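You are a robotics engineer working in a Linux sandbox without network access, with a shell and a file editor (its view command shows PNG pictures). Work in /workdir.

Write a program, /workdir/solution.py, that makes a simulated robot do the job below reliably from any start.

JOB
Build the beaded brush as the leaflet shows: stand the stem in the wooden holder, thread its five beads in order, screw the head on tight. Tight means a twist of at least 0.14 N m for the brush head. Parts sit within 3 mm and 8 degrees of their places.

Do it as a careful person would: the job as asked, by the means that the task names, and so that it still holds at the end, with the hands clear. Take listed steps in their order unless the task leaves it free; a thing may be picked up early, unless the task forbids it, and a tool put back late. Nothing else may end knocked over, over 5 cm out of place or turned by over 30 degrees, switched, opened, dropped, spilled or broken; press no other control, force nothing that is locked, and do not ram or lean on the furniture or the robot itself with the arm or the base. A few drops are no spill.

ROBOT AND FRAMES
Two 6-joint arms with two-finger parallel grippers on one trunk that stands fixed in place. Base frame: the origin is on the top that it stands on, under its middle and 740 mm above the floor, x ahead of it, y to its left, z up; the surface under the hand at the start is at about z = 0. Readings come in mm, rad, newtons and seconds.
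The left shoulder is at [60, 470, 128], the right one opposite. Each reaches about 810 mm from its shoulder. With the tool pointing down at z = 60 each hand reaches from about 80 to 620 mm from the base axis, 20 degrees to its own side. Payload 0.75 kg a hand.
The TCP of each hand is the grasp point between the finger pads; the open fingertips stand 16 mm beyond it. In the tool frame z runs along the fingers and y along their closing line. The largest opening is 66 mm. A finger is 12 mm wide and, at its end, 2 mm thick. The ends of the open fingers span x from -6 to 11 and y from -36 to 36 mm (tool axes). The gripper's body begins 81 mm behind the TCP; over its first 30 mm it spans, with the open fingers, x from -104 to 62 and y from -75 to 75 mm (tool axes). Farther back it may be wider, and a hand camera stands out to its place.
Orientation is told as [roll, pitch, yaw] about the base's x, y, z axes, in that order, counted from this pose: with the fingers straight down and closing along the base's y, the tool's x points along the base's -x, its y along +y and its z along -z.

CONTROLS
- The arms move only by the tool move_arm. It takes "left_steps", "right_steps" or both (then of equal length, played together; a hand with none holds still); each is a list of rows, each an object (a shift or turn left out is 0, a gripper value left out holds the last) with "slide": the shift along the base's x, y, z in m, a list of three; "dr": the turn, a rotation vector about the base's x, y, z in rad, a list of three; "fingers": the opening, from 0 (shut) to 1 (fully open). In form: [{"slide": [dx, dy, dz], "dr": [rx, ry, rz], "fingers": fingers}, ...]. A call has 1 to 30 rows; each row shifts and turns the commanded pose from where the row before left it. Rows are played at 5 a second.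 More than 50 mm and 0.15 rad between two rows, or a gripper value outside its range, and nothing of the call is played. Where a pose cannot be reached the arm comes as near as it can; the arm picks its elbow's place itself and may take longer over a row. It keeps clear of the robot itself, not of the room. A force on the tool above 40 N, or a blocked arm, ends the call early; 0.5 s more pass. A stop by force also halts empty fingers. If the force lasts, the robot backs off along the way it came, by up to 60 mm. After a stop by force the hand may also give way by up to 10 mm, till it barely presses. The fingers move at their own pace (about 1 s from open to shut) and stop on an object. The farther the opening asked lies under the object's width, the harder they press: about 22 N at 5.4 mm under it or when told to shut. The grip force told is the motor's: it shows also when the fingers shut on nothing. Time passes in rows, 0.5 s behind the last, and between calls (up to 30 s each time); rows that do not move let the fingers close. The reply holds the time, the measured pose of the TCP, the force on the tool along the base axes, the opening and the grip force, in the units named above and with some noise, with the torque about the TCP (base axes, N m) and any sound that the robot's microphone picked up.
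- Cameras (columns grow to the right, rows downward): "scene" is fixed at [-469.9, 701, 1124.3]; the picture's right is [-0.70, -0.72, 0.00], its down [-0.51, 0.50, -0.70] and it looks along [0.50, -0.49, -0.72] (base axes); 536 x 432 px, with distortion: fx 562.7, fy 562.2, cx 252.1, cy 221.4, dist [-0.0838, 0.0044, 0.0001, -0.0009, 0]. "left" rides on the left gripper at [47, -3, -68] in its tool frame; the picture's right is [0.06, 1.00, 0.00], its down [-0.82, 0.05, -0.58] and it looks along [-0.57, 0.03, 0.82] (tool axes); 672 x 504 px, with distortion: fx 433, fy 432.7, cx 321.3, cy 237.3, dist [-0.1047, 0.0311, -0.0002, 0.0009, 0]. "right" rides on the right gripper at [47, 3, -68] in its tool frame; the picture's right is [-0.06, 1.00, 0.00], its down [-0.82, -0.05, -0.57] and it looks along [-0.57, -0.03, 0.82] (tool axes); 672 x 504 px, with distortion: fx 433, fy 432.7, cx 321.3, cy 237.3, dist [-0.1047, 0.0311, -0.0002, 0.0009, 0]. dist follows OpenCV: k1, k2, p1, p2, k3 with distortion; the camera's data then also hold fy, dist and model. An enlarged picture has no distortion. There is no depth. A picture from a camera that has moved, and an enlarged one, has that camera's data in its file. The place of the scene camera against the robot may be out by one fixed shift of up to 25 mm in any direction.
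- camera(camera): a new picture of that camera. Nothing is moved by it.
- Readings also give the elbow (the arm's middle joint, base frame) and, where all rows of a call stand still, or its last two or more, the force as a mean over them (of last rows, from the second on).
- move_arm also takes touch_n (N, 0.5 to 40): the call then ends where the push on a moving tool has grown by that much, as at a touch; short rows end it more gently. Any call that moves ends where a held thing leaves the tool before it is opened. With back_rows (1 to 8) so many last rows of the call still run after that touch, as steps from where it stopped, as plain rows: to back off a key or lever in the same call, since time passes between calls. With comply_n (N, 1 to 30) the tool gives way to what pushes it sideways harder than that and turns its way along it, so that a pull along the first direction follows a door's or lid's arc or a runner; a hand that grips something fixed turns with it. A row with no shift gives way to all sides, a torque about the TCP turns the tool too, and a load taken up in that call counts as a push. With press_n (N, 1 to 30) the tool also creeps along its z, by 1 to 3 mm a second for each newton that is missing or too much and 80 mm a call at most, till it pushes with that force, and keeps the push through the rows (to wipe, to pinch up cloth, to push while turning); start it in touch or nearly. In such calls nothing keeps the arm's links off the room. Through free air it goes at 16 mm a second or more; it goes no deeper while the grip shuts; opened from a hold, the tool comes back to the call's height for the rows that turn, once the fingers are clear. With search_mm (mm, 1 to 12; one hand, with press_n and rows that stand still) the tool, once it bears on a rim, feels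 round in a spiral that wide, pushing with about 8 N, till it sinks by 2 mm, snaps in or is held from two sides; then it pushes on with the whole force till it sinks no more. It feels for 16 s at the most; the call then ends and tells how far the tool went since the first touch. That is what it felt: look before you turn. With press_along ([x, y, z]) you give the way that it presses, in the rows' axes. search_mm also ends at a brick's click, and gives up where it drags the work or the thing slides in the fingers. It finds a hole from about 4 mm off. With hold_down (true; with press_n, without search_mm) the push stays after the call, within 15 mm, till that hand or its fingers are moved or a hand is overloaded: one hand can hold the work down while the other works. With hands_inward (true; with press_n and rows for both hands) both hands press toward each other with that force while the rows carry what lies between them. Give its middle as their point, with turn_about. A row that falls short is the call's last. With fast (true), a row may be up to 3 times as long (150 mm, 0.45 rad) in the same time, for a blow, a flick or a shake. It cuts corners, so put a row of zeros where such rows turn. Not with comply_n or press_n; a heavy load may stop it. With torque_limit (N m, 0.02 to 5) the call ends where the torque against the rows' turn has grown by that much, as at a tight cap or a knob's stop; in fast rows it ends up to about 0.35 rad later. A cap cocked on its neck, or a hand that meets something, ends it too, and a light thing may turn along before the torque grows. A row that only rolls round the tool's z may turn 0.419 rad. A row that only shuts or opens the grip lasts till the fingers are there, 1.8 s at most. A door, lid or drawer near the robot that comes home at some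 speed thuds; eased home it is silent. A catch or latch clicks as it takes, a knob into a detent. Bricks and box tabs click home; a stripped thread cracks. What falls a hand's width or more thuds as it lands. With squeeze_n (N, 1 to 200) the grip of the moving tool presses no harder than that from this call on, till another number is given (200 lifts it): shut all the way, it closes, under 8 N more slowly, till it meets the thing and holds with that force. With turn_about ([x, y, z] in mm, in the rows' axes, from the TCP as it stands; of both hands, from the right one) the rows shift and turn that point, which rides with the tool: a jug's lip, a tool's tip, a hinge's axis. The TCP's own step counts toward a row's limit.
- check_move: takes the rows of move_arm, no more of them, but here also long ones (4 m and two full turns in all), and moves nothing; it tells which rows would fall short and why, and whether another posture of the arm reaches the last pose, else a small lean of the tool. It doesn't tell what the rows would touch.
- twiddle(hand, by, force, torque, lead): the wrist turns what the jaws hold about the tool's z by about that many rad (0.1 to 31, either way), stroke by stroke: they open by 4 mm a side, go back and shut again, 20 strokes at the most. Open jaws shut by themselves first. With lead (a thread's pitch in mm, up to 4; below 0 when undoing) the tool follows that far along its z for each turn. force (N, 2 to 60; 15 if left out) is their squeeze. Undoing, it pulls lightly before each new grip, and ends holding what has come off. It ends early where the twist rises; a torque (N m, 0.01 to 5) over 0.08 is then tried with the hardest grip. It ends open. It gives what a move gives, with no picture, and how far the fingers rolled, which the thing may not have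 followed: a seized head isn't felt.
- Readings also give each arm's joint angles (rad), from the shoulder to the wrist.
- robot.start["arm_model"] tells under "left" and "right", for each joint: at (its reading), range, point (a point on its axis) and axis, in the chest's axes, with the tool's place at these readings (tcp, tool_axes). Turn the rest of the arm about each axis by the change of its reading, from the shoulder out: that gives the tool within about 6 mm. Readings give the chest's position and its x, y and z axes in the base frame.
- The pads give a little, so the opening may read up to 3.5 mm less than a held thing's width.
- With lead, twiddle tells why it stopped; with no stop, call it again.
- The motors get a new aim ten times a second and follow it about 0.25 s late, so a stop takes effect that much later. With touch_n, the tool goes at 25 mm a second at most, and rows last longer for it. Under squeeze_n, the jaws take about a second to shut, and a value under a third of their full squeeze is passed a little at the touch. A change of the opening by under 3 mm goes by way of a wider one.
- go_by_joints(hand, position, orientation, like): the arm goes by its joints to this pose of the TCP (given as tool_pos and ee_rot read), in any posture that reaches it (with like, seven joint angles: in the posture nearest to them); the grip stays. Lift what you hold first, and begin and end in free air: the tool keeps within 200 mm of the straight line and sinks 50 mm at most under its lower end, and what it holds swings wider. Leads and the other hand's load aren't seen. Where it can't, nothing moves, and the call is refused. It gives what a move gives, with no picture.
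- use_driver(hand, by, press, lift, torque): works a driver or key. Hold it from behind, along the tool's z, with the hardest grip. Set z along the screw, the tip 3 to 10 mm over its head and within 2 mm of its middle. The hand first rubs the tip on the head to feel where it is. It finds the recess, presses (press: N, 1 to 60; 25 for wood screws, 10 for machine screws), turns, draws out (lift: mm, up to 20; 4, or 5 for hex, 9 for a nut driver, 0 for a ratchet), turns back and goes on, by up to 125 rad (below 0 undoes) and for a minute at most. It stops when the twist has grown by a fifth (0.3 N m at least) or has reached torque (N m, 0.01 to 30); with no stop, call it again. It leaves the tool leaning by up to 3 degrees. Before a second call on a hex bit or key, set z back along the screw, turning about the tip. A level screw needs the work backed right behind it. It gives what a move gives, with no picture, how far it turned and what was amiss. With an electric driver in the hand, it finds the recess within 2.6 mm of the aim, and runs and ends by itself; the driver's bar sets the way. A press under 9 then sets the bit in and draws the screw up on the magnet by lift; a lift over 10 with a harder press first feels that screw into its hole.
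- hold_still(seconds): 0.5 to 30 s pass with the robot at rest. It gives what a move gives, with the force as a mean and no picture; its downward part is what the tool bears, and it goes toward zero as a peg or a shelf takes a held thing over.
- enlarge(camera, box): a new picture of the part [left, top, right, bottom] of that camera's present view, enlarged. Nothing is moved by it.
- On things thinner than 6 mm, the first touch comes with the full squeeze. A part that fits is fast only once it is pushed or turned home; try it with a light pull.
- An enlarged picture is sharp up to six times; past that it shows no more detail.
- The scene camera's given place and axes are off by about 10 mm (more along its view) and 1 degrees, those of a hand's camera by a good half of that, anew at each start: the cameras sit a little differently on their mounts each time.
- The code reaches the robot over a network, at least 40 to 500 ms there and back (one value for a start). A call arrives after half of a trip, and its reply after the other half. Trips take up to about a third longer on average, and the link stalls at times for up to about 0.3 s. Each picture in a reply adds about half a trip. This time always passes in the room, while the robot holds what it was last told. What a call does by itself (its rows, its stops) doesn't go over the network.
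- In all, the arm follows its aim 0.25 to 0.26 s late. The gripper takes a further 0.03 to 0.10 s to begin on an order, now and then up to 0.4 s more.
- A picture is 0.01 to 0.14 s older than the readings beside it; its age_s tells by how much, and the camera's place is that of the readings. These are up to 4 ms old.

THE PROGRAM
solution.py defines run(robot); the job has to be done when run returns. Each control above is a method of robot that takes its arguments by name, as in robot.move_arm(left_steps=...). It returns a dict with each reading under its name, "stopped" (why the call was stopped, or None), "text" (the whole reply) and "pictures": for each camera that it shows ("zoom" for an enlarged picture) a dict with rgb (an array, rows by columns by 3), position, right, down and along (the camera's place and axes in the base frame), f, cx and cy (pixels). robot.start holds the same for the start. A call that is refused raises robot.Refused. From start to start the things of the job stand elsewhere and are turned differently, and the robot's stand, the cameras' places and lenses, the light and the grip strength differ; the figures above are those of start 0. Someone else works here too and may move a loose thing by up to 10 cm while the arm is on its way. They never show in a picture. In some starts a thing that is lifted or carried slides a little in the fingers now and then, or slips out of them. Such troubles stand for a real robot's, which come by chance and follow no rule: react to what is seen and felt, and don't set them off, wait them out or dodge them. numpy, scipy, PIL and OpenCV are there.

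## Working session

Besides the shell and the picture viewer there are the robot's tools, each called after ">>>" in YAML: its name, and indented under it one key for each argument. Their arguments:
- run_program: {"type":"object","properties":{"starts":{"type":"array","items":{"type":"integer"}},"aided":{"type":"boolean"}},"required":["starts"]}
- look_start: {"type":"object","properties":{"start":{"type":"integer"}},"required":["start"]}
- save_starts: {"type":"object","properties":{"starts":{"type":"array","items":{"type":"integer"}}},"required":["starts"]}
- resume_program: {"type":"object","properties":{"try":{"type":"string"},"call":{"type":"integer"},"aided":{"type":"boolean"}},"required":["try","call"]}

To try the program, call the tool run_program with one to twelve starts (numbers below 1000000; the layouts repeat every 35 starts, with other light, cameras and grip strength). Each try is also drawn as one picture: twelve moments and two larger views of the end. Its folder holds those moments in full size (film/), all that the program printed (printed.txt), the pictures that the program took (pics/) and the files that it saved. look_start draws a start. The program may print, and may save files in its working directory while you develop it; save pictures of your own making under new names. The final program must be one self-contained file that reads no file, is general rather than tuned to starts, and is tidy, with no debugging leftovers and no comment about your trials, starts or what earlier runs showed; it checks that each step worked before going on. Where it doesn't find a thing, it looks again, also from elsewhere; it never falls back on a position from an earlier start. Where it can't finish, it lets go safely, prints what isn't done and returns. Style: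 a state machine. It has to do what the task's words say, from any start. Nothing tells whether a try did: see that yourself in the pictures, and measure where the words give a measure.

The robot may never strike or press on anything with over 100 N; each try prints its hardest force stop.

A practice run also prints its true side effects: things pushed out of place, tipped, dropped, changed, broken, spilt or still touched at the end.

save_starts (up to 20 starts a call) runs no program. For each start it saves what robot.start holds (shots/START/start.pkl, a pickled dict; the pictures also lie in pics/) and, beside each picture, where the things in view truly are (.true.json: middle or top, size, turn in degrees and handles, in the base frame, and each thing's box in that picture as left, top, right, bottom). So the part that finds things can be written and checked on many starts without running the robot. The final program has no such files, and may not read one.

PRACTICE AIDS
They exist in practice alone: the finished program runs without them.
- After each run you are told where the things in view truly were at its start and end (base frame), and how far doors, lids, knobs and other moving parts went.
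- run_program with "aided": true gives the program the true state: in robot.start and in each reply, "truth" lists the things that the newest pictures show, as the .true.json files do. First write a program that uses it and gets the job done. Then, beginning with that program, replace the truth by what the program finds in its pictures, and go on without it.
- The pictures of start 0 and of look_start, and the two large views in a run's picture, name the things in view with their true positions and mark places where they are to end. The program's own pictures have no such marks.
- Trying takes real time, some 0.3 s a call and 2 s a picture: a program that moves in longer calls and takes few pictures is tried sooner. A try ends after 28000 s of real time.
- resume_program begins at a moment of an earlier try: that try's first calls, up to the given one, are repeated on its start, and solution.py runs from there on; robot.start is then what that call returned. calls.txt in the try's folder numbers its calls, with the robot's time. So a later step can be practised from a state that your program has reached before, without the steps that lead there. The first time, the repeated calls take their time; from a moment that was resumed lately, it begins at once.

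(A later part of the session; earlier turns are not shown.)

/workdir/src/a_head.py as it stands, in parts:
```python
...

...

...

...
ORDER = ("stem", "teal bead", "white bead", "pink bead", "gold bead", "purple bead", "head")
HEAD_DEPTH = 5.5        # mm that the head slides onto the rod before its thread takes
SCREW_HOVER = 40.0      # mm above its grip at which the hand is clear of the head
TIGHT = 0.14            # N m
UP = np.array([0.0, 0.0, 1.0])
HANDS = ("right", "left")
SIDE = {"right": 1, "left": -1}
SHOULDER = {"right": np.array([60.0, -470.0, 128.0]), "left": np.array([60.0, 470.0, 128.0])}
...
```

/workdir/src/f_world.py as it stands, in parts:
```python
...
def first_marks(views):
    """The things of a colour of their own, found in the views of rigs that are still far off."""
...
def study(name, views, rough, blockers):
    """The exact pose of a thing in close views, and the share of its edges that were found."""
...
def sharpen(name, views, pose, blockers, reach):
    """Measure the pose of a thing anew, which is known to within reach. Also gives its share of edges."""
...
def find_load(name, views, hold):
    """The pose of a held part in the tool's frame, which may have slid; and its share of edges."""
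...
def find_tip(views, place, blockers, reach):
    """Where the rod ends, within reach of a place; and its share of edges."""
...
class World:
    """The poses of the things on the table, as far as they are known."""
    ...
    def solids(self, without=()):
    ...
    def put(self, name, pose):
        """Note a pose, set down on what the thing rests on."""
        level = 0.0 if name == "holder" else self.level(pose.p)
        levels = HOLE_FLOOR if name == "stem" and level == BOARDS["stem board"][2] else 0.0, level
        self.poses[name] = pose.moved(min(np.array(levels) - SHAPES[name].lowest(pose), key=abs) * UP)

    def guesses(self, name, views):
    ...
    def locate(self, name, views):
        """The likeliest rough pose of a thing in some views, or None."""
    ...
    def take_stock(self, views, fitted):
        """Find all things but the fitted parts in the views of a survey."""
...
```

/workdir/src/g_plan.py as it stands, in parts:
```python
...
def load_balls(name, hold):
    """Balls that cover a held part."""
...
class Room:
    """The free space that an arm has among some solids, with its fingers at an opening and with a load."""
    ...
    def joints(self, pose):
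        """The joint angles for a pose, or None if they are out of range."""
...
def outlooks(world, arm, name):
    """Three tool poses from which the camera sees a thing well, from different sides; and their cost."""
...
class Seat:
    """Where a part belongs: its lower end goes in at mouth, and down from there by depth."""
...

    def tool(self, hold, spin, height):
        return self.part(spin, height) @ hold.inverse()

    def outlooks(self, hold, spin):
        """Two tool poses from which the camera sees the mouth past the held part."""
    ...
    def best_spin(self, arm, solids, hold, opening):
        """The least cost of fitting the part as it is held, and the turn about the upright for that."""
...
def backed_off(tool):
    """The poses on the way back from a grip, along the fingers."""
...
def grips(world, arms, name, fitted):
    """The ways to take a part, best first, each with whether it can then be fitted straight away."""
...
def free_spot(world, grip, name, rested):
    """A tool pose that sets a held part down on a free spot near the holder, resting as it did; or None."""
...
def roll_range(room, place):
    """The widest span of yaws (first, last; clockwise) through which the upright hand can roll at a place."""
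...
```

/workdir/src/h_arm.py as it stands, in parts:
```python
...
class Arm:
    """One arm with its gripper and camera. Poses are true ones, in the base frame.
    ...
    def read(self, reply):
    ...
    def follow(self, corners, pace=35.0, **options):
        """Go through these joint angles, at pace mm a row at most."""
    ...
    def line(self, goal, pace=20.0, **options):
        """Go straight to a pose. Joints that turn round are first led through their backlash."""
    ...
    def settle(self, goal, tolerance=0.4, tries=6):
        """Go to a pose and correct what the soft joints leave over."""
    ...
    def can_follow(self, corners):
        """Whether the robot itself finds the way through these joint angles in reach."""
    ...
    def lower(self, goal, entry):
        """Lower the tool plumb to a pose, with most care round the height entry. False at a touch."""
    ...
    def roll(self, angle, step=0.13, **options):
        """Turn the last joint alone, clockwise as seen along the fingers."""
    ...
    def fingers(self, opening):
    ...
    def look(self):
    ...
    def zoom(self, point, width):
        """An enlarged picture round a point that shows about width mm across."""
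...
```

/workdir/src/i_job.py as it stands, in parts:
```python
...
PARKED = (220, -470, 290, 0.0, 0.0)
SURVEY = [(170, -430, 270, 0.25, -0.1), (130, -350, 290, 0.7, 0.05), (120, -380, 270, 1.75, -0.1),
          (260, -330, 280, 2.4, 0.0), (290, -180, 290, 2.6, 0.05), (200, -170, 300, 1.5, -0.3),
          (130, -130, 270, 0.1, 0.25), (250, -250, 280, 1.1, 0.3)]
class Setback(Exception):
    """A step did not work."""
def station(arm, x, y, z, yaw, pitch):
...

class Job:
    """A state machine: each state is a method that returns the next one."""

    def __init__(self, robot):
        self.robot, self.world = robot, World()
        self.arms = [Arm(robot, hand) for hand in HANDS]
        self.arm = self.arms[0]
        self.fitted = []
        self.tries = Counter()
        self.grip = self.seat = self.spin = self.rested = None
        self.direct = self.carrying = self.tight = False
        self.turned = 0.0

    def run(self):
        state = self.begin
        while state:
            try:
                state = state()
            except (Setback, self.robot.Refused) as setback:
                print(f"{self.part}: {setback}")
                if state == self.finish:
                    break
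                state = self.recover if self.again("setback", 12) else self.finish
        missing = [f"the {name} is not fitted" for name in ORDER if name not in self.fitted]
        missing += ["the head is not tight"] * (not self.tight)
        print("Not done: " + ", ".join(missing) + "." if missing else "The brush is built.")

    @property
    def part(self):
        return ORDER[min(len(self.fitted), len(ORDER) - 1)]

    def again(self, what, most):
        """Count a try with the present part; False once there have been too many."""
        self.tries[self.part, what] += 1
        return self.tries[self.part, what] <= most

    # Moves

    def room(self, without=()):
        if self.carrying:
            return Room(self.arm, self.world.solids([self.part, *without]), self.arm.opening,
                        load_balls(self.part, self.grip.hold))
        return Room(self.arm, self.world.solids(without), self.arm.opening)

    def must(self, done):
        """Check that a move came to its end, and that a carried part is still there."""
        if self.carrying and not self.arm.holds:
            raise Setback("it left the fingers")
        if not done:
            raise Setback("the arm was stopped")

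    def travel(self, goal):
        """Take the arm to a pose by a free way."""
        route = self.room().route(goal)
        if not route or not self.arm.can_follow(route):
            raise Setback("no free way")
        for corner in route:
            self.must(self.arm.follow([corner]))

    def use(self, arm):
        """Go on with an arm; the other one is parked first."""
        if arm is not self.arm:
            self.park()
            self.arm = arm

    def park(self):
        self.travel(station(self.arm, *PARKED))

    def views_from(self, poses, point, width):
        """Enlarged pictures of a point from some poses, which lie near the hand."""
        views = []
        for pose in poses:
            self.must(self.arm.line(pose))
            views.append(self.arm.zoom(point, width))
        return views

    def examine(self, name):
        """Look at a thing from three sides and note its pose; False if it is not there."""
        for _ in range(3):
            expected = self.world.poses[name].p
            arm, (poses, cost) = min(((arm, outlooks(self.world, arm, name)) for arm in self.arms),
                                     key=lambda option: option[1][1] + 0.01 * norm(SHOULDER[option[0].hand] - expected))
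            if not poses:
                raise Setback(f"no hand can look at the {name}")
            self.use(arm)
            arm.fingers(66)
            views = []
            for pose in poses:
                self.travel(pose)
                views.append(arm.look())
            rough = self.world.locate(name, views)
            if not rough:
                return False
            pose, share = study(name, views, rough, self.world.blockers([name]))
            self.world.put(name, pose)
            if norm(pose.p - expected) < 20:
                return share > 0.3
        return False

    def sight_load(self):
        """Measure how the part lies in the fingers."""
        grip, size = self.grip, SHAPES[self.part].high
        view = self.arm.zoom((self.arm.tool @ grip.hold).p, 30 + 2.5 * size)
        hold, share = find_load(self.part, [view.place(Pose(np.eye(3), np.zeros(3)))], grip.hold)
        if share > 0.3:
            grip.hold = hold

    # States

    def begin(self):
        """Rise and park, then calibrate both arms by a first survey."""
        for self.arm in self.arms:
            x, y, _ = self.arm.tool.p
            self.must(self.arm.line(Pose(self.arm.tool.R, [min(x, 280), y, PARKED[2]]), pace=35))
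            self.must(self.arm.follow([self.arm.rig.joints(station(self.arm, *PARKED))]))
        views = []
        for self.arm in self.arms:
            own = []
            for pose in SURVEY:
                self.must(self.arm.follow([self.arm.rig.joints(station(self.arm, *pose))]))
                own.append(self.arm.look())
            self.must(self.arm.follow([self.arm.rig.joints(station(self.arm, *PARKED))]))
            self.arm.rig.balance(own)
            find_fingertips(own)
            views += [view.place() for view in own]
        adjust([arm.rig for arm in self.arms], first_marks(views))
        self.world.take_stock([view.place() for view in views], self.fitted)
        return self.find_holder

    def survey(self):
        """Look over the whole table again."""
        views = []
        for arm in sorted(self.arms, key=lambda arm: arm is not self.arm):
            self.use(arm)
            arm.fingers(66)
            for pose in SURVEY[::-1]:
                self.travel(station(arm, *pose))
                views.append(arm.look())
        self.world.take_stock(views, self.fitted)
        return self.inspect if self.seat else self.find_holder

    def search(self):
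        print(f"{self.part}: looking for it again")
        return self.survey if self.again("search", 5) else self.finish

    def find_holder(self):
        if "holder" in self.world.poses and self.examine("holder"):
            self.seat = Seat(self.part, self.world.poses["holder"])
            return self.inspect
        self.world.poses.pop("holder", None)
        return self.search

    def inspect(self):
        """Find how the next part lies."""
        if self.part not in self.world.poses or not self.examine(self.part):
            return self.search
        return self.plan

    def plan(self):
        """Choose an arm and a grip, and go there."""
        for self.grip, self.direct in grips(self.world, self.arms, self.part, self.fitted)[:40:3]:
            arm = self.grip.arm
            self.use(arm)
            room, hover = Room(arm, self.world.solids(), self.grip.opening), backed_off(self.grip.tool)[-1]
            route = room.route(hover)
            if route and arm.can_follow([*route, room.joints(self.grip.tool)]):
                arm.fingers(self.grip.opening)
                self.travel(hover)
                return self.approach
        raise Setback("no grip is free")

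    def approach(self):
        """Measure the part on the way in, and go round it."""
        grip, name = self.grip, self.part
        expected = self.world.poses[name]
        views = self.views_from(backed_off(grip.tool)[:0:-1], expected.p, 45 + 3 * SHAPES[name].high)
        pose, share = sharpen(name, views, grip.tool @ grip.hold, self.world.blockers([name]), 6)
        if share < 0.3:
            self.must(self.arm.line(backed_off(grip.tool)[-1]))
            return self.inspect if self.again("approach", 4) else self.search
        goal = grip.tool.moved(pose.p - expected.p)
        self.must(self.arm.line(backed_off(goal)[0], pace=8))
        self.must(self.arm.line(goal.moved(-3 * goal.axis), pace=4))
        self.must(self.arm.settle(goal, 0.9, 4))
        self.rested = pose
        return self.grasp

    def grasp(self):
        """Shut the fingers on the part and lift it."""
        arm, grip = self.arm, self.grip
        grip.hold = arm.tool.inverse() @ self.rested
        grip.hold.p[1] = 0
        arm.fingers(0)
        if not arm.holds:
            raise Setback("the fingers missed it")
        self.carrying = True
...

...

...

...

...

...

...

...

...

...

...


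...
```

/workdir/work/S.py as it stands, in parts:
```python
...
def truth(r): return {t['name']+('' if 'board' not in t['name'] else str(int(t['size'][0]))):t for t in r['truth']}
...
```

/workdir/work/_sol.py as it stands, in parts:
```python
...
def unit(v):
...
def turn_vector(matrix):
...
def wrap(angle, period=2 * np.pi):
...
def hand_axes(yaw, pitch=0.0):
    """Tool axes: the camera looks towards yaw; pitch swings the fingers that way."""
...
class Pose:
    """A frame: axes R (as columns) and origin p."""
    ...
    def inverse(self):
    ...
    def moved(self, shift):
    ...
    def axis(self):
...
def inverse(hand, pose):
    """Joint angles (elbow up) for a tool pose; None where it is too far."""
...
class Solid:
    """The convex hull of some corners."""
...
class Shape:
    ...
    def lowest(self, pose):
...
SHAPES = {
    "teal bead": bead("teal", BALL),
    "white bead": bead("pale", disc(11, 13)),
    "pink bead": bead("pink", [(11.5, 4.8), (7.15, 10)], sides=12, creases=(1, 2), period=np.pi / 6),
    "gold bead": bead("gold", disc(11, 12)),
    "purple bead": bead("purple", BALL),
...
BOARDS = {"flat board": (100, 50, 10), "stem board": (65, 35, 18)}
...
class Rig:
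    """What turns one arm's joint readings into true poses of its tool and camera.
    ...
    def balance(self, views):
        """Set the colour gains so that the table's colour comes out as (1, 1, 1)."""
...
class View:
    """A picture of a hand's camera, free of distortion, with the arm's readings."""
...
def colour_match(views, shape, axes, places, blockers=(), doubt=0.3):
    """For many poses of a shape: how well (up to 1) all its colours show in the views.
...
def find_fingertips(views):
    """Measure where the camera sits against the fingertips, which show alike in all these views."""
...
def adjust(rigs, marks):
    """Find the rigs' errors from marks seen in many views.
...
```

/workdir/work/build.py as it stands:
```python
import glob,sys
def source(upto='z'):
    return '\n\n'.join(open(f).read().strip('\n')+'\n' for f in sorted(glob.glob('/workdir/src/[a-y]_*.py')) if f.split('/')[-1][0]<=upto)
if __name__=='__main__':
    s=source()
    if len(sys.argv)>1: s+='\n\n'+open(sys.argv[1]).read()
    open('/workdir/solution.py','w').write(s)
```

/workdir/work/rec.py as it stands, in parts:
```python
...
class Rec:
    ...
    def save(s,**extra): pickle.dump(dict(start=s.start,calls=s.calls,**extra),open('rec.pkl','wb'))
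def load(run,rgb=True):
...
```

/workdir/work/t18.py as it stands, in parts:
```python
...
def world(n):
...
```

```bash
cd /workdir; python3 - <<'E'
def sub(f,a,b):
    s=open(f).read(); assert s.count(a)==1,(f,a,s.count(a)); open(f,'w').write(s.replace(a,b))
sub('src/f_world.py','''        self.poses[name] = pose.moved(min(np.array(levels) - SHAPES[name].lowest(pose), key=abs) * UP)
''','''        rise = min(np.array(levels) - SHAPES[name].lowest(pose), key=abs)
        self.poses[name] = pose.moved(rise * UP) if abs(rise) < 9 else pose
''')
sub('src/g_plan.py','''    def tool(self, hold, spin, height):''','''    def takes(self, pose):
        """Whether a part with this pose sits on the seat."""
        off = pose.p - self.part(0, -self.depth).p
        return norm(off[:2]) < 9 and abs(off[2]) < 5 and abs(pose.axis[2]) > 0.95

    def tool(self, hold, spin, height):''')
f='src/i_job.py'
s=open(f).read()
a=s.index('class Job:')
s=s[:a]+'''class Job:
    """A state machine: each state is a method that returns the next one."""

    def __init__(self, robot):
        self.robot, self.world = robot, World()
        self.arms = [Arm(robot, hand) for hand in HANDS]
        self.arm = self.arms[0]
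        self.fitted = []
        self.tries = Counter()
        self.offsets = {}       # per hand: where it sees the rod's tip, from where the tip should be
        self.grip = self.seat = self.spin = self.rested = self.span = self.axis = None
        self.calibrated = self.direct = self.carrying = self.tight = False
        self.turned = self.left = self.idle_twist = 0.0

    def run(self):
        state = self.begin
        while state:
            try:
                state = state()
            except (Setback, self.robot.Refused) as setback:
                print(f"{self.part}: {setback}")
                if state == self.finish:
                    break
                state = self.recover if self.again("setback", 12) else self.finish
        missing = [f"the {name} is not fitted" for name in ORDER if name not in self.fitted]
        missing += ["the head is not tight"] * (not self.tight)
        print("Not done: " + ", ".join(missing) + "." if missing else "The brush is built.")

    @property
    def part(self):
        return ORDER[min(len(self.fitted), len(ORDER) - 1)]

    def again(self, what, most):
        """Count a try with the present part; False once there have been too many."""
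        self.tries[self.part, what] += 1
        return self.tries[self.part, what] <= most

    # Moves

    def room(self):
        if self.carrying:
            return Room(self.arm, self.world.solids([self.part]), self.arm.opening,
                        load_balls(self.part, self.grip.hold))
        return Room(self.arm, self.world.solids(), self.arm.opening)

    def must(self, done):
        """Check that a move came to its end, and that a carried part is still there."""
        if self.carrying and not self.arm.holds:
            raise Setback("it left the fingers")
        if not done:
            raise Setback("the arm was stopped")

    def travel(self, goal):
        """Take the arm to a pose by a free way."""
        route = self.room().route(goal)
        if not route or not self.arm.can_follow(route):
            raise Setback("no free way")
        for corner in route:
            self.must(self.arm.follow([corner]))

    def swing(self, goal):
        """Take the arm to a pose high over the table, by its joints."""
        self.must(self.arm.follow([self.arm.rig.joints(goal)]))

    def use(self, arm):
        """Go on with an arm; the other one is parked first."""
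        if arm is not self.arm:
            self.park()
            self.arm = arm

    def park(self):
        self.travel(station(self.arm, *PARKED))

    def let_go(self, opening):
        self.arm.fingers(opening)
        self.carrying = False

    def over_seat(self):
        """Whether the part in the fingers is, or last was, on its way into its seat."""
        return norm((self.arm.tool @ self.grip.hold).p[:2] - self.seat.mouth[:2]) < 12

    def draw_out(self):
        """Lift the held part plumb till it is clear of its seat."""
        self.must(self.arm.line(self.seat.tool(self.grip.hold, self.spin, 22), pace=8))

    def put_down(self):
        """Put the held part on a free spot and back off; False if there is no such spot."""
        arm, goal = self.arm, free_spot(self.world, self.grip, self.part, self.rested)
        if goal:
            self.travel(goal.moved(35 * UP))
            arm.lower(goal, goal.p[2])
            self.world.put(self.part, arm.tool @ self.grip.hold)
            self.let_go(self.grip.opening)
            self.must(arm.line(backed_off(arm.tool)[-1]))
        return bool(goal)

    # Looks

    def views_from(self, poses, point, width):
        """Enlarged pictures of a point from some poses, which lie near the hand."""
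        views = []
        for pose in poses:
            self.must(self.arm.line(pose))
            views.append(self.arm.zoom(point, width))
        return views

    def measure(self, name, poses, expected, reach):
        """The exact pose of a thing that lies about where it is expected, seen from some poses; or None."""
        shape, blockers = SHAPES[name], self.world.blockers([name])
        views = self.views_from(poses, expected.p, 45 + 3 * shape.high)
        pose, share = sharpen(name, views, expected, blockers, reach)
        colour = colour_match(views, shape, pose.R[None], pose.p[None], blockers)[0]
        return pose if share > 0.2 and colour > 0.15 else None

    def examine(self, name):
        """Look at a thing from three sides and note its pose; False if it is not there."""
        for _ in range(3):
            expected = self.world.poses[name].p
            arm, (poses, cost) = min(((arm, outlooks(self.world, arm, name)) for arm in self.arms),
                                     key=lambda option: option[1][1] + 0.01 * norm(SHOULDER[option[0].hand] - expected))
            if not poses:
                raise Setback(f"no hand can look at the {name}")
            self.use(arm)
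            arm.fingers(66)
            views = []
            for pose in poses:
                self.travel(pose)
                views.append(arm.look())
            rough = self.world.locate(name, views)
            if not rough:
                return False
            pose, share = study(name, views, rough, self.world.blockers([name]))
            self.world.put(name, pose)
            if norm(pose.p - expected) < 20:
                return share > 0.2
        return False

    def sight_load(self):
        """Measure how the part lies in the fingers."""
        grip, size = self.grip, SHAPES[self.part].high
        view = self.arm.zoom((self.arm.tool @ grip.hold).p, 30 + 2.5 * size)
        hold, share = find_load(self.part, [view.place(Pose(np.eye(3), np.zeros(3)))], grip.hold)
        if share > 0.3:
            grip.hold = hold

    # States

    def begin(self):
        """Draw both hands up towards their shoulders, and park them."""
        for self.arm in self.arms:
            tool, shoulder = self.arm.tool, SHOULDER[self.arm.hand]
            out = (tool.p - shoulder)[:2]
            self.swing(Pose(tool.R, [*shoulder[:2] + out * min(1, 300 / norm(out)), PARKED[2]]))
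            self.swing(station(self.arm, *PARKED))
        return self.calibrate

    def calibrate(self):
        """Look over the table, and learn from the pictures where the hands and cameras truly are."""
        views = []
        for self.arm in self.arms:
            own = []
            for pose in SURVEY:
                self.swing(station(self.arm, *pose))
                own.append(self.arm.look())
            self.swing(station(self.arm, *PARKED))
            self.arm.rig.balance(own)
            if not find_fingertips(own):
                raise Setback("a hand's camera does not show its fingers")
            views += [view.place() for view in own]
        adjust([arm.rig for arm in self.arms], first_marks(views))
        self.calibrated = True
        self.world.take_stock([view.place() for view in views], self.fitted)
        return self.find_holder

    def survey(self):
        """Look over the whole table again."""
        views = []
        for arm in sorted(self.arms, key=lambda arm: arm is not self.arm):
            self.use(arm)
            arm.fingers(66)
            for pose in SURVEY[::-1]:
                self.travel(station(arm, *pose))
                views.append(arm.look())
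        self.world.take_stock(views, self.fitted)
        return self.inspect if self.seat else self.find_holder

    def search(self):
        print(f"{self.part}: looking again")
        return self.survey if self.again("search", 5) else self.finish

    def find_holder(self):
        if "holder" in self.world.poses and self.examine("holder"):
            self.seat = Seat(self.part, self.world.poses["holder"])
            return self.inspect
        self.world.poses.pop("holder", None)
        return self.search

    def inspect(self):
        """Find how the next part lies."""
        if self.part not in self.world.poses or not self.examine(self.part):
            return self.search
        return self.accept if self.seat.takes(self.world.poses[self.part]) else self.plan

    def plan(self):
        """Choose an arm and a grip, and go there."""
        for self.grip, self.direct in grips(self.world, self.arms, self.part, self.fitted)[:40:3]:
            arm = self.grip.arm
            self.use(arm)
            room, hover = Room(arm, self.world.solids(), self.grip.opening), backed_off(self.grip.tool)[-1]
            route = room.route(hover)
            if route and arm.can_follow([*route, room.joints(self.grip.tool)]):
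                arm.fingers(self.grip.opening)
                self.travel(hover)
                return self.approach
        raise Setback("no grip is free")

    def approach(self):
        """Measure the part on the way in, and go round it."""
        arm, grip = self.arm, self.grip
        expected = grip.tool @ grip.hold
        self.rested = self.measure(self.part, backed_off(grip.tool)[:0:-1], expected, 8)
        if not self.rested:
            self.must(arm.line(backed_off(grip.tool)[-1]))
            return self.inspect if self.again("approach", 4) else self.search
        goal = grip.tool.moved(self.rested.p - expected.p)
        for distance in (16, 10, 6, 3.5, 1.5):
            self.must(arm.line(goal.moved(-distance * goal.axis), pace=6))
        self.must(arm.settle(goal, 1.3, 3))
        return self.grasp

    def grasp(self):
        """Shut the fingers on the part and lift it."""
        arm, grip = self.arm, self.grip
        grip.hold = arm.tool.inverse() @ self.rested
        grip.hold.p[1] = 0
        arm.fingers(0)
        if not arm.holds:
            raise Setback("the fingers missed it")
        self.carrying = True
        self.must(arm.line(arm.tool.moved(15 * UP), pace=5))
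        self.must(arm.line(arm.tool.moved(20 * UP), pace=10))
        self.sight_load()
        return self.carry if self.direct else self.set_down

    def carry(self):
        """Bring the part to its seat."""
        self.seat = Seat(self.part, self.world.poses["holder"])
        if self.part != "stem":
            self.seat.mouth += self.offsets.get(self.arm.hand, 0)
        cost, self.spin = self.seat.best_spin(self.arm, self.world.solids([self.part, *self.fitted]),
                                              self.grip.hold, self.grip.opening)
        if cost == np.inf:
            return self.set_down
        self.travel(self.seat.outlooks(self.grip.hold, self.spin)[0])
        self.sight_load()
        return self.align

    def align(self):
        """Measure the socket or the rod's tip, in the posture in which the part will go in."""
        arm, seat = self.arm, self.seat
        poses = seat.outlooks(self.grip.hold, self.spin)
        if self.part == "stem":
            views = self.views_from(poses, seat.mouth, 110)
            holder, share = sharpen("holder", views, seat.holder, [], 8)
            mouth = holder.place([0, 0, SHAPES["holder"].high])
            self.spin += wrap(np.arctan2(holder.R[1, 0], holder.R[0, 0]) - self.spin, np.pi / 3)
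        else:
            views = self.views_from(poses, seat.mouth - 4 * UP, 55)
            mouth, share = find_tip(views, seat.mouth, [], 6 if self.offsets.pop(arm.hand, None) is not None else 10)
        if share < 0.25:
            raise Setback("its seat can't be made out")
        if self.part != "stem":
            self.offsets[arm.hand] = mouth - Seat(self.part, seat.holder).mouth
        seat.mouth = mouth
        return self.insert

    def insert(self):
        """Lower the part into the socket or onto the rod, as far as it goes."""
        arm, seat = self.arm, self.seat
        self.must(arm.line(seat.tool(self.grip.hold, self.spin, 19), pace=10))
        self.sight_load()
        entry = seat.tool(self.grip.hold, self.spin, 0).p[2]
        end = 1.0 if "bead" in self.part else -4.0
        arm.lower(seat.tool(self.grip.hold, self.spin, end - seat.depth), entry)
        self.must(True)
        if entry - arm.tool.p[2] > min(seat.depth - 2.7, 11):
            return self.release
        self.draw_out()
        print(f"{self.part}: it did not go in")
        return self.carry if self.again("insert", 3) else self.set_down

    def release(self):
        """Let go, back off, and see that the part sits where it belongs."""
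        seat = self.seat
        self.let_go(self.grip.opening)
        self.world.poses[self.part] = seat.part(self.spin, -seat.depth)
        pose = self.measure(self.part, backed_off(self.arm.tool)[1:], self.world.poses[self.part], 5)
        return self.accept if pose and seat.takes(pose) else self.inspect

    def accept(self):
        """Note that the part is on its seat, and turn to the next one."""
        name, holder = self.part, self.world.poses["holder"]
        seat = Seat(name, holder)
        self.world.poses[name] = seat.part(seat.spins[0], -seat.depth)
        self.fitted.append(name)
        self.seat = Seat(self.part, holder)
        return self.reach_head if name == "head" else self.inspect

    def set_down(self):
        """Put the part down, to take it anew."""
        return self.inspect if self.again("set down", 4) and self.put_down() else self.finish

    def reach_head(self):
        """Bring an upright hand round the head."""
        head = self.world.poses["head"]
        place = head.place([0, 0, SCREW_GRIP])
        spans = [(roll_range(Room(arm, self.world.solids(["head"]), 44), place), arm) for arm in self.arms]
        spans = [(span, arm) for span, arm in spans if span]
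        if not spans:
            raise Setback("no hand can turn it")
        self.span, arm = min(spans, key=lambda option: norm(SHOULDER[option[1].hand] - place))
        self.use(arm)
        arm.fingers(50)
        head = head.moved(self.offsets.get(arm.hand, 0))
        tool = Pose(hand_axes(np.mean(self.span)), head.place([0, 0, SCREW_GRIP]))
        back = -unit(np.cross(UP, tool.R[:, 1]))
        poses = [tool.moved(SCREW_HOVER * UP + 35 * back), tool.moved(5 * UP + 30 * back)]
        self.travel(poses[0])
        head = self.measure("head", poses, head, 8)
        if not head:
            self.must(arm.line(poses[0]))
            self.fitted.pop()
            return self.inspect if self.again("reach", 4) else self.finish
        self.axis = head.place([0, 0, SCREW_GRIP])
        self.must(arm.line(Pose(tool.R, self.axis), pace=8))
        return self.stroke

    def stroke(self):
        """Take a new grip and turn the head till the wrist is at its end or the twist rises."""
        arm = self.arm
        arm.fingers(44)
        start = Pose(hand_axes(self.span[0]), self.axis)
        self.must(arm.roll(SIDE[arm.hand] * (arm.rig.joints(start)[5] - arm.q[5])))
        self.must(arm.settle(start, 1.0, 4))
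        arm.fingers(0)
        if not arm.holds:
            raise Setback("it is not between the fingers")
        self.left = self.span[0] - self.span[1]
        before = arm.q[5]
        free = arm.roll(self.left, 0.1, torque_limit=0.08)
        self.left -= abs(arm.q[5] - before)
        self.turned += abs(arm.q[5] - before)
        if not free:
            return self.tighten
        if self.turned > 16 * np.pi:
            raise Setback("its thread does not take")
        return self.stroke

    def tighten(self):
        """Turn on in small steps till the twist is well over what counts as tight."""
        arm = self.arm
        for _ in range(int(min(self.left, 1.2) / 0.03)):
            arm.roll(0.03)
            if -arm.twist > TIGHT + 0.15:
                self.tight = True
                return self.finish
        return self.stroke if self.again("tighten", 8) else self.finish

    def recover(self):
        """After a setback: go on with a part that is still held, else let go, back off and look again."""
        arm = self.arm
        if not self.calibrated:
            return self.begin
        lost = self.carrying
        if self.carrying:
            arm.fingers(0)
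            if arm.holds:
                if self.over_seat():
                    self.draw_out()
                return self.carry if self.again("carry", 3) else self.set_down
        threaded = lost and self.over_seat()
        self.let_go(max(arm.opening, 40))
        arm.line(arm.tool.moved(-30 * arm.tool.axis), pace=10)
        if "head" in self.fitted:
            return self.reach_head
        if threaded:
            self.world.poses[self.part] = self.seat.part(self.spin, -self.seat.depth)
        return self.inspect if threaded or self.seat and not lost and self.again("inspect", 2) else self.search

    def finish(self):
        """Let go and take the hand clear."""
        if self.carrying and not self.put_down():
            self.arm.lower(self.arm.tool.moved(-self.arm.tool.p[2] * UP), 0)
        self.let_go(50)
        self.arm.line(self.arm.tool.moved(-SCREW_HOVER * self.arm.tool.axis), pace=10)
        self.park()


def run(robot):
    Job(robot).run()
'''
open(f,'w').write(s)
sub('src/a_head.py','SCREW_HOVER =','SCREW_GRIP = 17.5       # mm above the head\'s middle at which the TCP turns it\nSCREW_HOVER =')
E
cat > work/dev.py <<'E'
# ---- dev wrapper ----
import sys,time as _time,traceback,pickle as _pk; sys.path.insert(0,'/workdir/work')
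from rec import Rec
np.set_printoptions(suppress=True,precision=1,linewidth=200)
_TN={'head':'brush head','stem':'brush stem'}
_LOG=[]; _print=print; _CASES=[]; _JOB=[None]; _DEPTH=[0]
def _log(*a): _LOG.append(' '.join(str(x) for x in a))
def print(*a): _log('PRINT',*a); _print(*a)
def _truth(robot,name,full=False):
    for n,k,r in robot.calls[::-1]:
        if r['pictures']:
            for t in r.get('truth',[]):
                if t['name']==_TN.get(name,name): return t if full else '%s tilt %s yaw %s'%(t['centre'],t.get('tilt'),t.get('yaw'))
            return None if full else '-'
_vinit=View.__init__
def _vi(self,*a):
    _vinit(self,*a); self.call=len(_JOB[0].robot.calls)-1 if _JOB[0] else None
View.__init__=_vi
def _pack(x):
    if isinstance(x,View): return ('#view',x.rig.hand,x.call,x.opening,_pack(x.tool))
    if isinstance(x,Pose): return ('#pose',x.R.copy(),x.p.copy())
    if isinstance(x,Solid): return ('#solid',x.corners)
    if isinstance(x,World): return ('#world',{k:_pack(v) for k,v in x.poses.items()})
    if isinstance(x,Shape): return ('#shape',[k for k,v in SHAPES.items() if v is x][0])
    if isinstance(x,Arm): return ('#arm',x.hand,x.q.copy())
    if isinstance(x,Grip): return None
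    if isinstance(x,(list,tuple)): return [_pack(y) for y in x]
    return copy.deepcopy(x)
def _spy(fname,fmt,cls=None):
    f=getattr(cls,fname) if cls else globals()[fname]
    def g(*a,**k):
        if _DEPTH[0]: return f(*a,**k)
        args=_pack(a); _DEPTH[0]+=1
        try: r=f(*a,**k)
        finally: _DEPTH[0]-=1
        j=_JOB[0]
        _CASES.append(dict(f=fname,args=args,out=_pack(r) if fname!='grips' else None,call=len(j.robot.calls),part=j.part,world=_pack(j.world),rigs={x.hand:(x.rig.errors.copy(),x.rig.fingertips.copy(),x.rig.gains.copy()) for x in j.arms}))
        _log('   ',fname,'#%d'%(len(_CASES)-1),fmt(r,*a)); return r
    if cls: setattr(cls,fname,g)
    else: globals()[fname]=g
_tilt=lambda p:np.degrees(np.arccos(np.clip(p.axis[2],-1,1)))
_spy('study',lambda r,n,v,rough,b:'%s %s tilt %.0f yaw %.0f share %.2f'%(n,r[0].p,_tilt(r[0]),np.degrees(np.arctan2(r[0].R[1,0],r[0].R[0,0])),r[1]))
_spy('sharpen',lambda r,n,v,p,*a:'%s d%s tilt %.0f share %.2f'%(n,r[0].p-p.p,_tilt(r[0]),r[1]))
_spy('find_load',lambda r,n,v,h:'d%s turn %s share %.2f'%(r[0].p-h.p,np.degrees(turn_vector(r[0].R@h.R.T)),r[1]))
_spy('find_tip',lambda r,v,p,*s:'d%s share %.2f'%(r[0]-p,r[1]))
_spy('colour_match',lambda r,*s:'%.2f'%r[0])
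_spy('locate',lambda r,w,n,v:'%s %s'%(n,r and r.p),World)
_spy('take_stock',lambda r,w,v,f:'missing %s'%[n for n in (*w.LOOSE,*BOARDS,'leaflet','holder') if n not in w.poses],World)
_spy('grips',lambda r,w,a,n,f:'%d direct %d'%(len(r),sum(d for g,d in r))+(' %s slant %.2f open %.0f'%(r[0][0].arm.hand,np.arccos(-r[0][0].hold.axis[2]),r[0][0].opening) if r else ''))
def _state(name):
    f=getattr(Job,name)
    def g(self):
        _log('%s [%s %s] call %d t %.0f'%(name.upper(),self.part,self.arm.hand,len(self.robot.calls),_time.process_time()))
        part=self.part
        try: return f(self)
        finally:
            if name in('inspect','approach','insert','release','stroke','tighten','set_down','reach_head'): _log('    truth',_truth(self.robot,part),'open %.1f twist %.2f turned %.1f'%(self.arm.opening,self.arm.twist,self.turned))
    setattr(Job,name,g)
for _n in 'begin calibrate survey search find_holder inspect plan approach grasp carry align insert release set_down reach_head stroke tighten recover finish'.split(): _state(_n)
_lower=Arm.lower
def _l(self,goal,entry,*aa):
    tr=[]; line=self.line
    def spy(*a,**k):
        r=line(*a,**k); d=self.tool.p-goal.p; tr.append('%.0f:%.1f/%.0f'%(self.tool.p[2]-entry,norm(d[:2]),self.force[2])); return r
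    self.line=spy
    try: r=_lower(self,goal,entry,*aa)
    finally: del self.line
    _log('    lower',r,' '.join(tr)); return r
Arm.lower=_l
_send=Arm.send
def _s(self,rows,**o):
    r=_send(self,rows,**o); rep=self.robot.calls[-1][2]
    if rep['stopped']: _log('    STOP',rep['stopped'][:110])
    if rep.get('sound') or 'thud' in rep['text'] or 'crack' in rep['text']: _log('    SOUND',[l for l in rep['text'].split('\n') if 'sound' in l or 'thud' in l or 'crack' in l])
    return r
Arm.send=_s
def run(robot):
    robot=Rec(robot)
    try:
        _JOB[0]=Job(robot); _JOB[0].run()
    except Exception: _log(traceback.format_exc()); _print(traceback.format_exc()[-600:])
    finally: robot.save(cases=_CASES); open('log.txt','w').write('\n'.join(_LOG)+'\n')
E
cat >> work/S.py <<'E'
def R_(r): return glob.glob('/workdir/runs/%s'%r)[0] if '/' not in r else r
_D={}
def case(run,i):
    """args, out, world, case dict of a recorded perception call"""
    run=R_(run)
    if run not in _D: _D.clear(); _D[run]=load(run,False)
    D=_D[run]; c=D['cases'][i]; rigs={}
    for h in HANDS:
        rigs[h]=Rig(h,D['start']); rigs[h].errors,rigs[h].fingertips,rigs[h].gains=c['rigs'][h]
    def un(x):
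        if isinstance(x,list): return [un(y) for y in x]
        if isinstance(x,tuple) and x and isinstance(x[0],str) and x[0][0]=='#':
            if x[0]=='#pose': return Pose(x[1],x[2])
            if x[0]=='#solid': return Solid(x[1])
            if x[0]=='#shape': return SHAPES[x[1]]
            if x[0]=='#world':
                w=World(); w.poses={k:un(v) for k,v in x[1].items()}; return w
            if x[0]=='#arm':
                a=Arm.__new__(Arm); a.hand=x[1]; a.rig=rigs[x[1]]; a.q=x[2]; return a
            if x[0]=='#view':
                r=D['calls'][x[2]][2]; p=dict(next(iter(r['pictures'].values()))); p['rgb']=cv2.imread(p['file'])[...,::-1].copy()
                v=View(rigs[x[1]],p,x[3]); v.truth=truth(r) if 'truth' in r else {}; return v.place(un(x[4]))
        return x
    return un(c['args']),un(c['out']),un(c['world']),c
def cases(run,f):
    run=R_(run)
    if run not in _D: _D.clear(); _D[run]=load(run,False)
    return [i for i,c in enumerate(_D[run]['cases']) if c['f']==f]
E
python3 work/build.py work/dev.py && python3 -c "import solution"
```

```text
(no output)
```

>>> run_program:
  starts: [15,5,1,2]
  aided: true

```text
start 15: the program ran to its end; ended at 452 s after 433 calls; force stops 0; side effects: none; picture: runs/020_start15/film.png
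truly, at the start (base frame, mm): brush stem middle [123.0, -197.0, 68.0], turned -93.0 degrees; teal bead middle [108.0, 89.0, 9.0], turned 38.0 degrees; white bead middle [314.0, 1.0, 7.0], turned 8.0 degrees; pink bead middle [100.0, -8.0, 10.0], turned 68.0 degrees; gold bead middle [122.0, 42.0, 6.0], turned 2.0 degrees; purple bead middle [320.0, 143.0, 9.0], turned -147.0 degrees; brush head middle [175.0, -224.0, 35.0], turned -161.0 degrees; leaflet middle [465.0, -113.0, 133.0], turned -87.0 degrees; orange bead middle [245.0, 210.0, 19.0], turned -90.0 degrees; parts board middle [122.0, -227.0, 12.0], turned -93.0 degrees; black bead middle [195.0, 185.0, 17.0], turned -90.0 degrees; parts board middle [220.0, 160.0, 9.0], turned -90.0 degrees
truly, at the end (base frame, mm): brush stem middle [230.0, -50.0, 72.0], turned 31.0 degrees; teal bead middle [108.0, 89.0, 9.0], turned 38.0 degrees; white bead middle [314.0, 1.0, 7.0], turned 8.0 degrees; pink bead middle [100.0, -8.0, 10.0], turned 68.0 degrees; gold bead middle [122.0, 42.0, 6.0], turned 2.0 degrees; purple bead middle [320.0, 143.0, 9.0], turned -147.0 degrees; brush head middle [175.0, -224.0, 35.0], turned -161.0 degrees; orange bead middle [245.0, 210.0, 19.0], turned -90.0 degrees; parts board middle [122.0, -227.0, 12.0], turned -93.0 degrees; black bead middle [195.0, 185.0, 17.0], turned -90.0 degrees; parts board middle [220.0, 160.0, 9.0], turned -90.0 degrees
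stem: looking again
stem: looking again
stem: looking again
stem: looking again
stem: looking again
stem: looking again
Not done: the stem is not fitted, the teal bead is not fitted, the white bead is not fitted, the pink bead is not fitted, the gold bead is not fitted, the purple bead is not fitted, the head is not fitted, the head is not tight.

start 5: the program ran to its end; ended at 1005 s after 789 calls; force stops 0; side effects: none; picture: runs/020_start5/film.png
truly, at the start (base frame, mm): brush stem middle [268.0, -230.0, 68.0], turned -89.0 degrees; teal bead middle [226.0, -134.0, 9.0], turned -90.0 degrees; white bead middle [337.0, 55.0, 7.0], turned 116.0 degrees; pink bead middle [337.0, 114.0, 10.0], turned 62.0 degrees; gold bead middle [317.0, 177.0, 6.0], turned 35.0 degrees; purple bead middle [341.0, -17.0, 9.0], turned 175.0 degrees; brush head middle [167.0, -332.0, 35.0], turned 81.0 degrees; leaflet middle [477.0, -79.0, 133.0], turned -91.0 degrees; parts board middle [268.0, -260.0, 12.0], turned -89.0 degrees; parts board middle [220.0, 160.0, 9.0], turned -90.0 degrees; black bead middle [195.0, 185.0, 17.0], turned -90.0 degrees; orange bead middle [245.0, 210.0, 19.0], turned -90.0 degrees
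truly, at the end (base frame, mm): brush stem middle [230.0, -50.0, 72.0], turned -149.0 degrees; white bead middle [230.0, -50.0, 70.0], turned 114.0 degrees; pink bead middle [229.0, -50.0, 87.0], turned 46.0 degrees; gold bead middle [230.0, -50.0, 103.0], turned -42.0 degrees; purple bead middle [230.0, -50.0, 118.0], turned 158.0 degrees; brush head middle [230.0, -50.0, 163.0], turned -177.0 degrees; parts board middle [267.0, -260.0, 12.0], turned -87.0 degrees; orange bead middle [245.0, 210.0, 19.0], turned -90.0 degrees; black bead middle [195.0, 185.0, 17.0], turned -90.0 degrees; parts board middle [220.0, 160.0, 9.0], turned -90.0 degrees
stem: looking again
stem: no free way
stem: looking again
stem: no free way
Not done: the head is not fitted, the head is not tight.

start 1: the program ran to its end; ended at 210 s after 189 calls; force stops 0; side effects: none; picture: runs/020_start1/film.png
truly, at the start (base frame, mm): brush stem middle [160.0, -186.0, 68.0], turned -115.0 degrees; teal bead middle [112.0, 137.0, 9.0], turned -55.0 degrees; white bead middle [305.0, -39.0, 7.0], turned 90.0 degrees; pink bead middle [108.0, 214.0, 10.0], turned -54.0 degrees; gold bead middle [378.0, 0.0, 6.0], turned -108.0 degrees; purple bead middle [352.0, 82.0, 9.0], turned -20.0 degrees; brush head middle [138.0, -28.0, 35.0], turned 43.0 degrees; leaflet middle [519.0, -71.0, 133.0], turned -90.0 degrees; parts board middle [220.0, 210.0, 9.0], turned -90.0 degrees; parts board middle [147.0, -213.0, 12.0], turned -115.0 degrees; black bead middle [195.0, 235.0, 17.0], turned -90.0 degrees; orange bead middle [245.0, 260.0, 19.0], turned -90.0 degrees
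truly, at the end (base frame, mm): brush stem middle [230.0, 0.0, 72.0], turned -90.0 degrees; teal bead middle [112.0, 137.0, 9.0], turned -55.0 degrees; white bead middle [305.0, -39.0, 7.0], turned 90.0 degrees; pink bead middle [108.0, 214.0, 10.0], turned -54.0 degrees; gold bead middle [378.0, 0.0, 6.0], turned -108.0 degrees; purple bead middle [352.0, 82.0, 9.0], turned -20.0 degrees; brush head middle [138.0, -28.0, 35.0], turned 43.0 degrees; orange bead middle [245.0, 260.0, 19.0], turned -90.0 degrees; black bead middle [195.0, 235.0, 17.0], turned -90.0 degrees; parts board middle [220.0, 210.0, 9.0], turned -90.0 degrees; parts board middle [147.0, -214.0, 12.0], turned -116.0 degrees
stem: looking again
stem: no free way
stem: looking again
stem: no free way
stem: looking again
stem: no free way
stem: looking again
stem: no free way
stem: looking again
stem: no free way
stem: looking again
Not done: the stem is not fitted, the teal bead is not fitted, the white bead is not fitted, the pink bead is not fitted, the gold bead is not fitted, the purple bead is not fitted, the head is not fitted, the head is not tight.

start 2: the program ran to its end; ended at 213 s after 195 calls; force stops 1, the hardest at 40 N; side effects: none; picture: runs/020_start2/film.png
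truly, at the start (base frame, mm): brush stem middle [110.0, -169.0, 68.0], turned -115.0 degrees; teal bead middle [275.0, -112.0, 9.0], turned -3.0 degrees; white bead middle [97.0, 177.0, 7.0], turned 74.0 degrees; pink bead middle [212.0, 306.0, 10.0], turned 79.0 degrees; gold bead middle [66.0, 232.0, 6.0], turned -107.0 degrees; purple bead middle [84.0, 60.0, 9.0], turned 23.0 degrees; brush head middle [306.0, -38.0, 35.0], turned -90.0 degrees; orange bead middle [245.0, 210.0, 19.0], turned -90.0 degrees; black bead middle [195.0, 185.0, 17.0], turned -90.0 degrees; parts board middle [220.0, 160.0, 9.0], turned -90.0 degrees; leaflet middle [478.0, -104.0, 133.0], turned -86.0 degrees; parts board middle [97.0, -196.0, 12.0], turned -115.0 degrees
truly, at the end (base frame, mm): brush stem middle [230.0, -50.0, 72.0], turned -90.0 degrees; teal bead middle [275.0, -112.0, 9.0], turned -3.0 degrees; white bead middle [97.0, 177.0, 7.0], turned 74.0 degrees; pink bead middle [212.0, 306.0, 10.0], turned 79.0 degrees; gold bead middle [66.0, 232.0, 6.0], turned -107.0 degrees; purple bead middle [84.0, 60.0, 9.0], turned 23.0 degrees; brush head middle [306.0, -38.0, 35.0], turned -90.0 degrees; orange bead middle [245.0, 210.0, 19.0], turned -90.0 degrees; black bead middle [195.0, 185.0, 17.0], turned -90.0 degrees; parts board middle [97.0, -196.0, 12.0], turned -115.0 degrees; parts board middle [220.0, 160.0, 9.0], turned -90.0 degrees
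stem: looking again
stem: no free way
stem: looking again
stem: no free way
stem: looking again
stem: no free way
stem: looking again
stem: no free way
stem: looking again
stem: no free way
stem: looking again
Not done: the stem is not fitted, the teal bead is not fitted, the white bead is not fitted, the pink bead is not fitted, the gold bead is not fitted, the purple bead is not fitted, the head is not fitted, the head is not tight.
```

```bash
cd /workdir; head -32 runs/020_start15/log.txt | cut -c1-220; echo; sed -n 20,60p runs/020_start2/log.txt | cut -c1-220; echo; grep -v "^    truth" runs/020_start5/log.txt | tail -42 | cut -c1-220
```

```text
BEGIN [stem right] call 0 t 0
CALIBRATE [stem left] call 4 t 0
    take_stock #0 missing []
FIND_HOLDER [stem left] call 38 t 8
    locate #1 holder [225.8 -51.4  16. ]
    study #2 holder [226.2 -51.2  11.9] tilt 0 yaw 90 share 0.44
INSPECT [stem right] call 50 t 9
    locate #3 stem [ 121.6 -198.2   26. ]
    study #4 stem [ 120.8 -199.2   23.5] tilt 0 yaw 28 share 0.43
    truth [123.0, -197.0, 68.0] tilt 0 yaw -93.0 open 66.1 twist 0.05 turned 0.0
PLAN [stem right] call 62 t 10
    grips #5 24 direct 24 right slant 0.50 open 39
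APPROACH [stem right] call 68 t 10
    sharpen #6 stem d[-1.3  0.1  0.2] tilt 0 share 0.35
    colour_match #7 0.28
    truth [123.0, -197.0, 68.0] tilt 0 yaw -93.0 open 39.1 twist 0.06 turned 0.0
GRASP [stem right] call 80 t 10
    find_load #8 d[-0.8 -0.2  0.7] turn [ 0.2 -1.7 -0.7] share 0.56
CARRY [stem right] call 84 t 11
    find_load #9 d[ 0.1 -0.   0.2] turn [-0.   0.3 -0.1] share 0.52
ALIGN [stem right] call 88 t 11
    sharpen #10 holder d[ 0.4 -0.4 -0.1] tilt 1 share 0.43
INSERT [stem right] call 92 t 11
    find_load #11 d[ 0.  0. -0.] turn [-0.1 -0.  -0. ] share 0.52
    lower False 14:0.6/-1 10:0.8/2 8:0.3/4 7:1.3/4 6:0.7/4 1:1.0/-1 -0:0.7/4 -1:0.8/5 -3:0.3/4 -5:0.2/4 -7:0.2/1 -8:0.2/4 -10:0.1/4 -12:0.3/4 -14:0.2/7 -14:0.3/10 -14:0.4/16
    truth [231.0, -47.0, 102.0] tilt 2 yaw 32.0 open 16.7 twist 0.05 turned 0.0
RELEASE [stem right] call 111 t 11
    sharpen #12 stem d[ 0.2 -0.4  0.3] tilt 0 share 0.41
    colour_match #13 0.01
    truth [230.0, -50.0, 72.0] tilt 0 yaw 31.0 open 38.8 twist 0.01 turned 0.0
INSPECT [stem right] call 116 t 11
    locate #14 stem None

    find_load #9 d[ 0.1 -0.  -0.1] turn [-0.  -0.1 -0. ] share 0.47
ALIGN [stem left] call 86 t 12
    sharpen #10 holder d[ 0.3  1.1 -5.3] tilt 1 share 0.30
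INSERT [stem left] call 90 t 12
    find_load #11 d[-0.  0. -0.] turn [ 0.  -0.1 -0. ] share 0.51
    lower False 15:1.2/4 10:0.7/4 4:1.2/2 3:1.3/3 1:0.5/3 -0:0.2/4 -1:0.3/9 -1:0.3/10 -1:0.1/10 -8:0.5/5 -13:1.1/3 -13:0.7/9 -13:0.6/6 -13:0.6/10 -13:0.3/14 -13:0.1/18
    truth [231.0, -53.0, 103.0] tilt 1 yaw -91.0 open 16.8 twist -0.04 turned 0.0
RELEASE [stem left] call 108 t 12
    STOP stopped in row 1 (left hand): the force on the tool passed its limit at 40 N (the readings are from after the 
    sharpen #12 stem d[0.3 0.7 0. ] tilt 0 share 0.31
    colour_match #13 0.01
    truth [230.0, -50.0, 72.0] tilt 0 yaw -90.0 open 20.9 twist -0.01 turned 0.0
INSPECT [stem left] call 113 t 12
    locate #14 stem None
    truth [230.0, -50.0, 72.0] tilt 0 yaw -90.0 open 66.0 twist 0.00 turned 0.0
SEARCH [stem right] call 126 t 13
PRINT stem: looking again
SURVEY [stem right] call 126 t 13
PRINT stem: no free way
RECOVER [stem right] call 133 t 13
INSPECT [stem right] call 135 t 13
    locate #15 stem None
    truth [230.0, -50.0, 72.0] tilt 0 yaw -90.0 open 66.0 twist 0.01 turned 0.0
SEARCH [stem right] call 145 t 13
PRINT stem: looking again
SURVEY [stem right] call 145 t 13
PRINT stem: no free way
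RECOVER [stem right] call 152 t 13
INSPECT [stem right] call 154 t 13
    locate #16 stem None
    truth [230.0, -50.0, 72.0] tilt 0 yaw -90.0 open 66.0 twist -0.03 turned 0.0
SEARCH [stem right] call 164 t 14
PRINT stem: looking again
SURVEY [stem right] call 164 t 14
PRINT stem: no free way
RECOVER [stem right] call 171 t 14
SEARCH [stem right] call 173 t 14
PRINT stem: looking again
SURVEY [stem right] call 173 t 14
PRINT stem: no free way
RECOVER [stem right] call 180 t 14

    colour_match #105 0.56
GRASP [head right] call 676 t 52
    find_load #106 d[ 0.2 -0.1 -0.6] turn [ 0.8  0.1 -0.6] share 0.41
CARRY [head right] call 680 t 52
    find_load #107 d[ 0.2 -0.  -0.1] turn [-0.1  0.1 -0.3] share 0.44
ALIGN [head right] call 683 t 52
    find_tip #108 d[-0.3 -0.2  1.3] share 0.65
INSERT [head right] call 687 t 52
    find_load #109 d[ 0.  0. -0.] turn [ 0.  -0.   0.2] share 0.45
    lower False 17:0.0/-2 14:1.6/6 10:0.3/5 5:0.7/5 3:0.6/6 1:0.8/2 -0:0.6/6 -3:0.4/5 -6:0.4/5 -7:1.1/5 -7:1.3/12
RELEASE [head right] call 700 t 52
    sharpen #110 head d[ 0.4  0.3 -1. ] tilt 1 share 0.45
    colour_match #111 0.57
REACH_HEAD [head right] call 705 t 52
    sharpen #112 head d[ 0.5 -0.8  0.1] tilt 1 share 0.44
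    colour_match #113 0.04
INSPECT [head right] call 713 t 52
    locate #114 head [234.5 -50.5 159.6]
    study #115 head [234.5 -51.2 161.2] tilt 1 yaw -134 share 0.47
REACH_HEAD [head right] call 723 t 53
    sharpen #116 head d[ 0.3 -0.5  0.2] tilt 0 share 0.31
    colour_match #117 0.04
INSPECT [head right] call 731 t 53
    locate #118 head [234.5 -50.5 160.4]
    study #119 head [234.4 -51.1 161.4] tilt 1 yaw -114 share 0.45
REACH_HEAD [head right] call 741 t 54
    sharpen #120 head d[ 0.3 -0.4  0.1] tilt 1 share 0.39
    colour_match #121 0.04
INSPECT [head right] call 749 t 54
    locate #122 head [234.5 -50.5 159.6]
    study #123 head [234.4 -51.3 161.3] tilt 1 yaw -123 share 0.46
REACH_HEAD [head right] call 759 t 55
    sharpen #124 head d[ 0.2 -0.5 -0.3] tilt 0 share 0.27
    colour_match #125 0.04
INSPECT [head right] call 767 t 55
    locate #126 head [235.3 -50.5 159.6]
    study #127 head [234.5 -51.3 161.2] tilt 1 yaw -120 share 0.48
REACH_HEAD [head right] call 777 t 56
    sharpen #128 head d[ 0.2 -0.9  0.2] tilt 0 share 0.41
    colour_match #129 0.04
FINISH [head right] call 785 t 56
PRINT Not done: the head is not fitted, the head is not tight.
```

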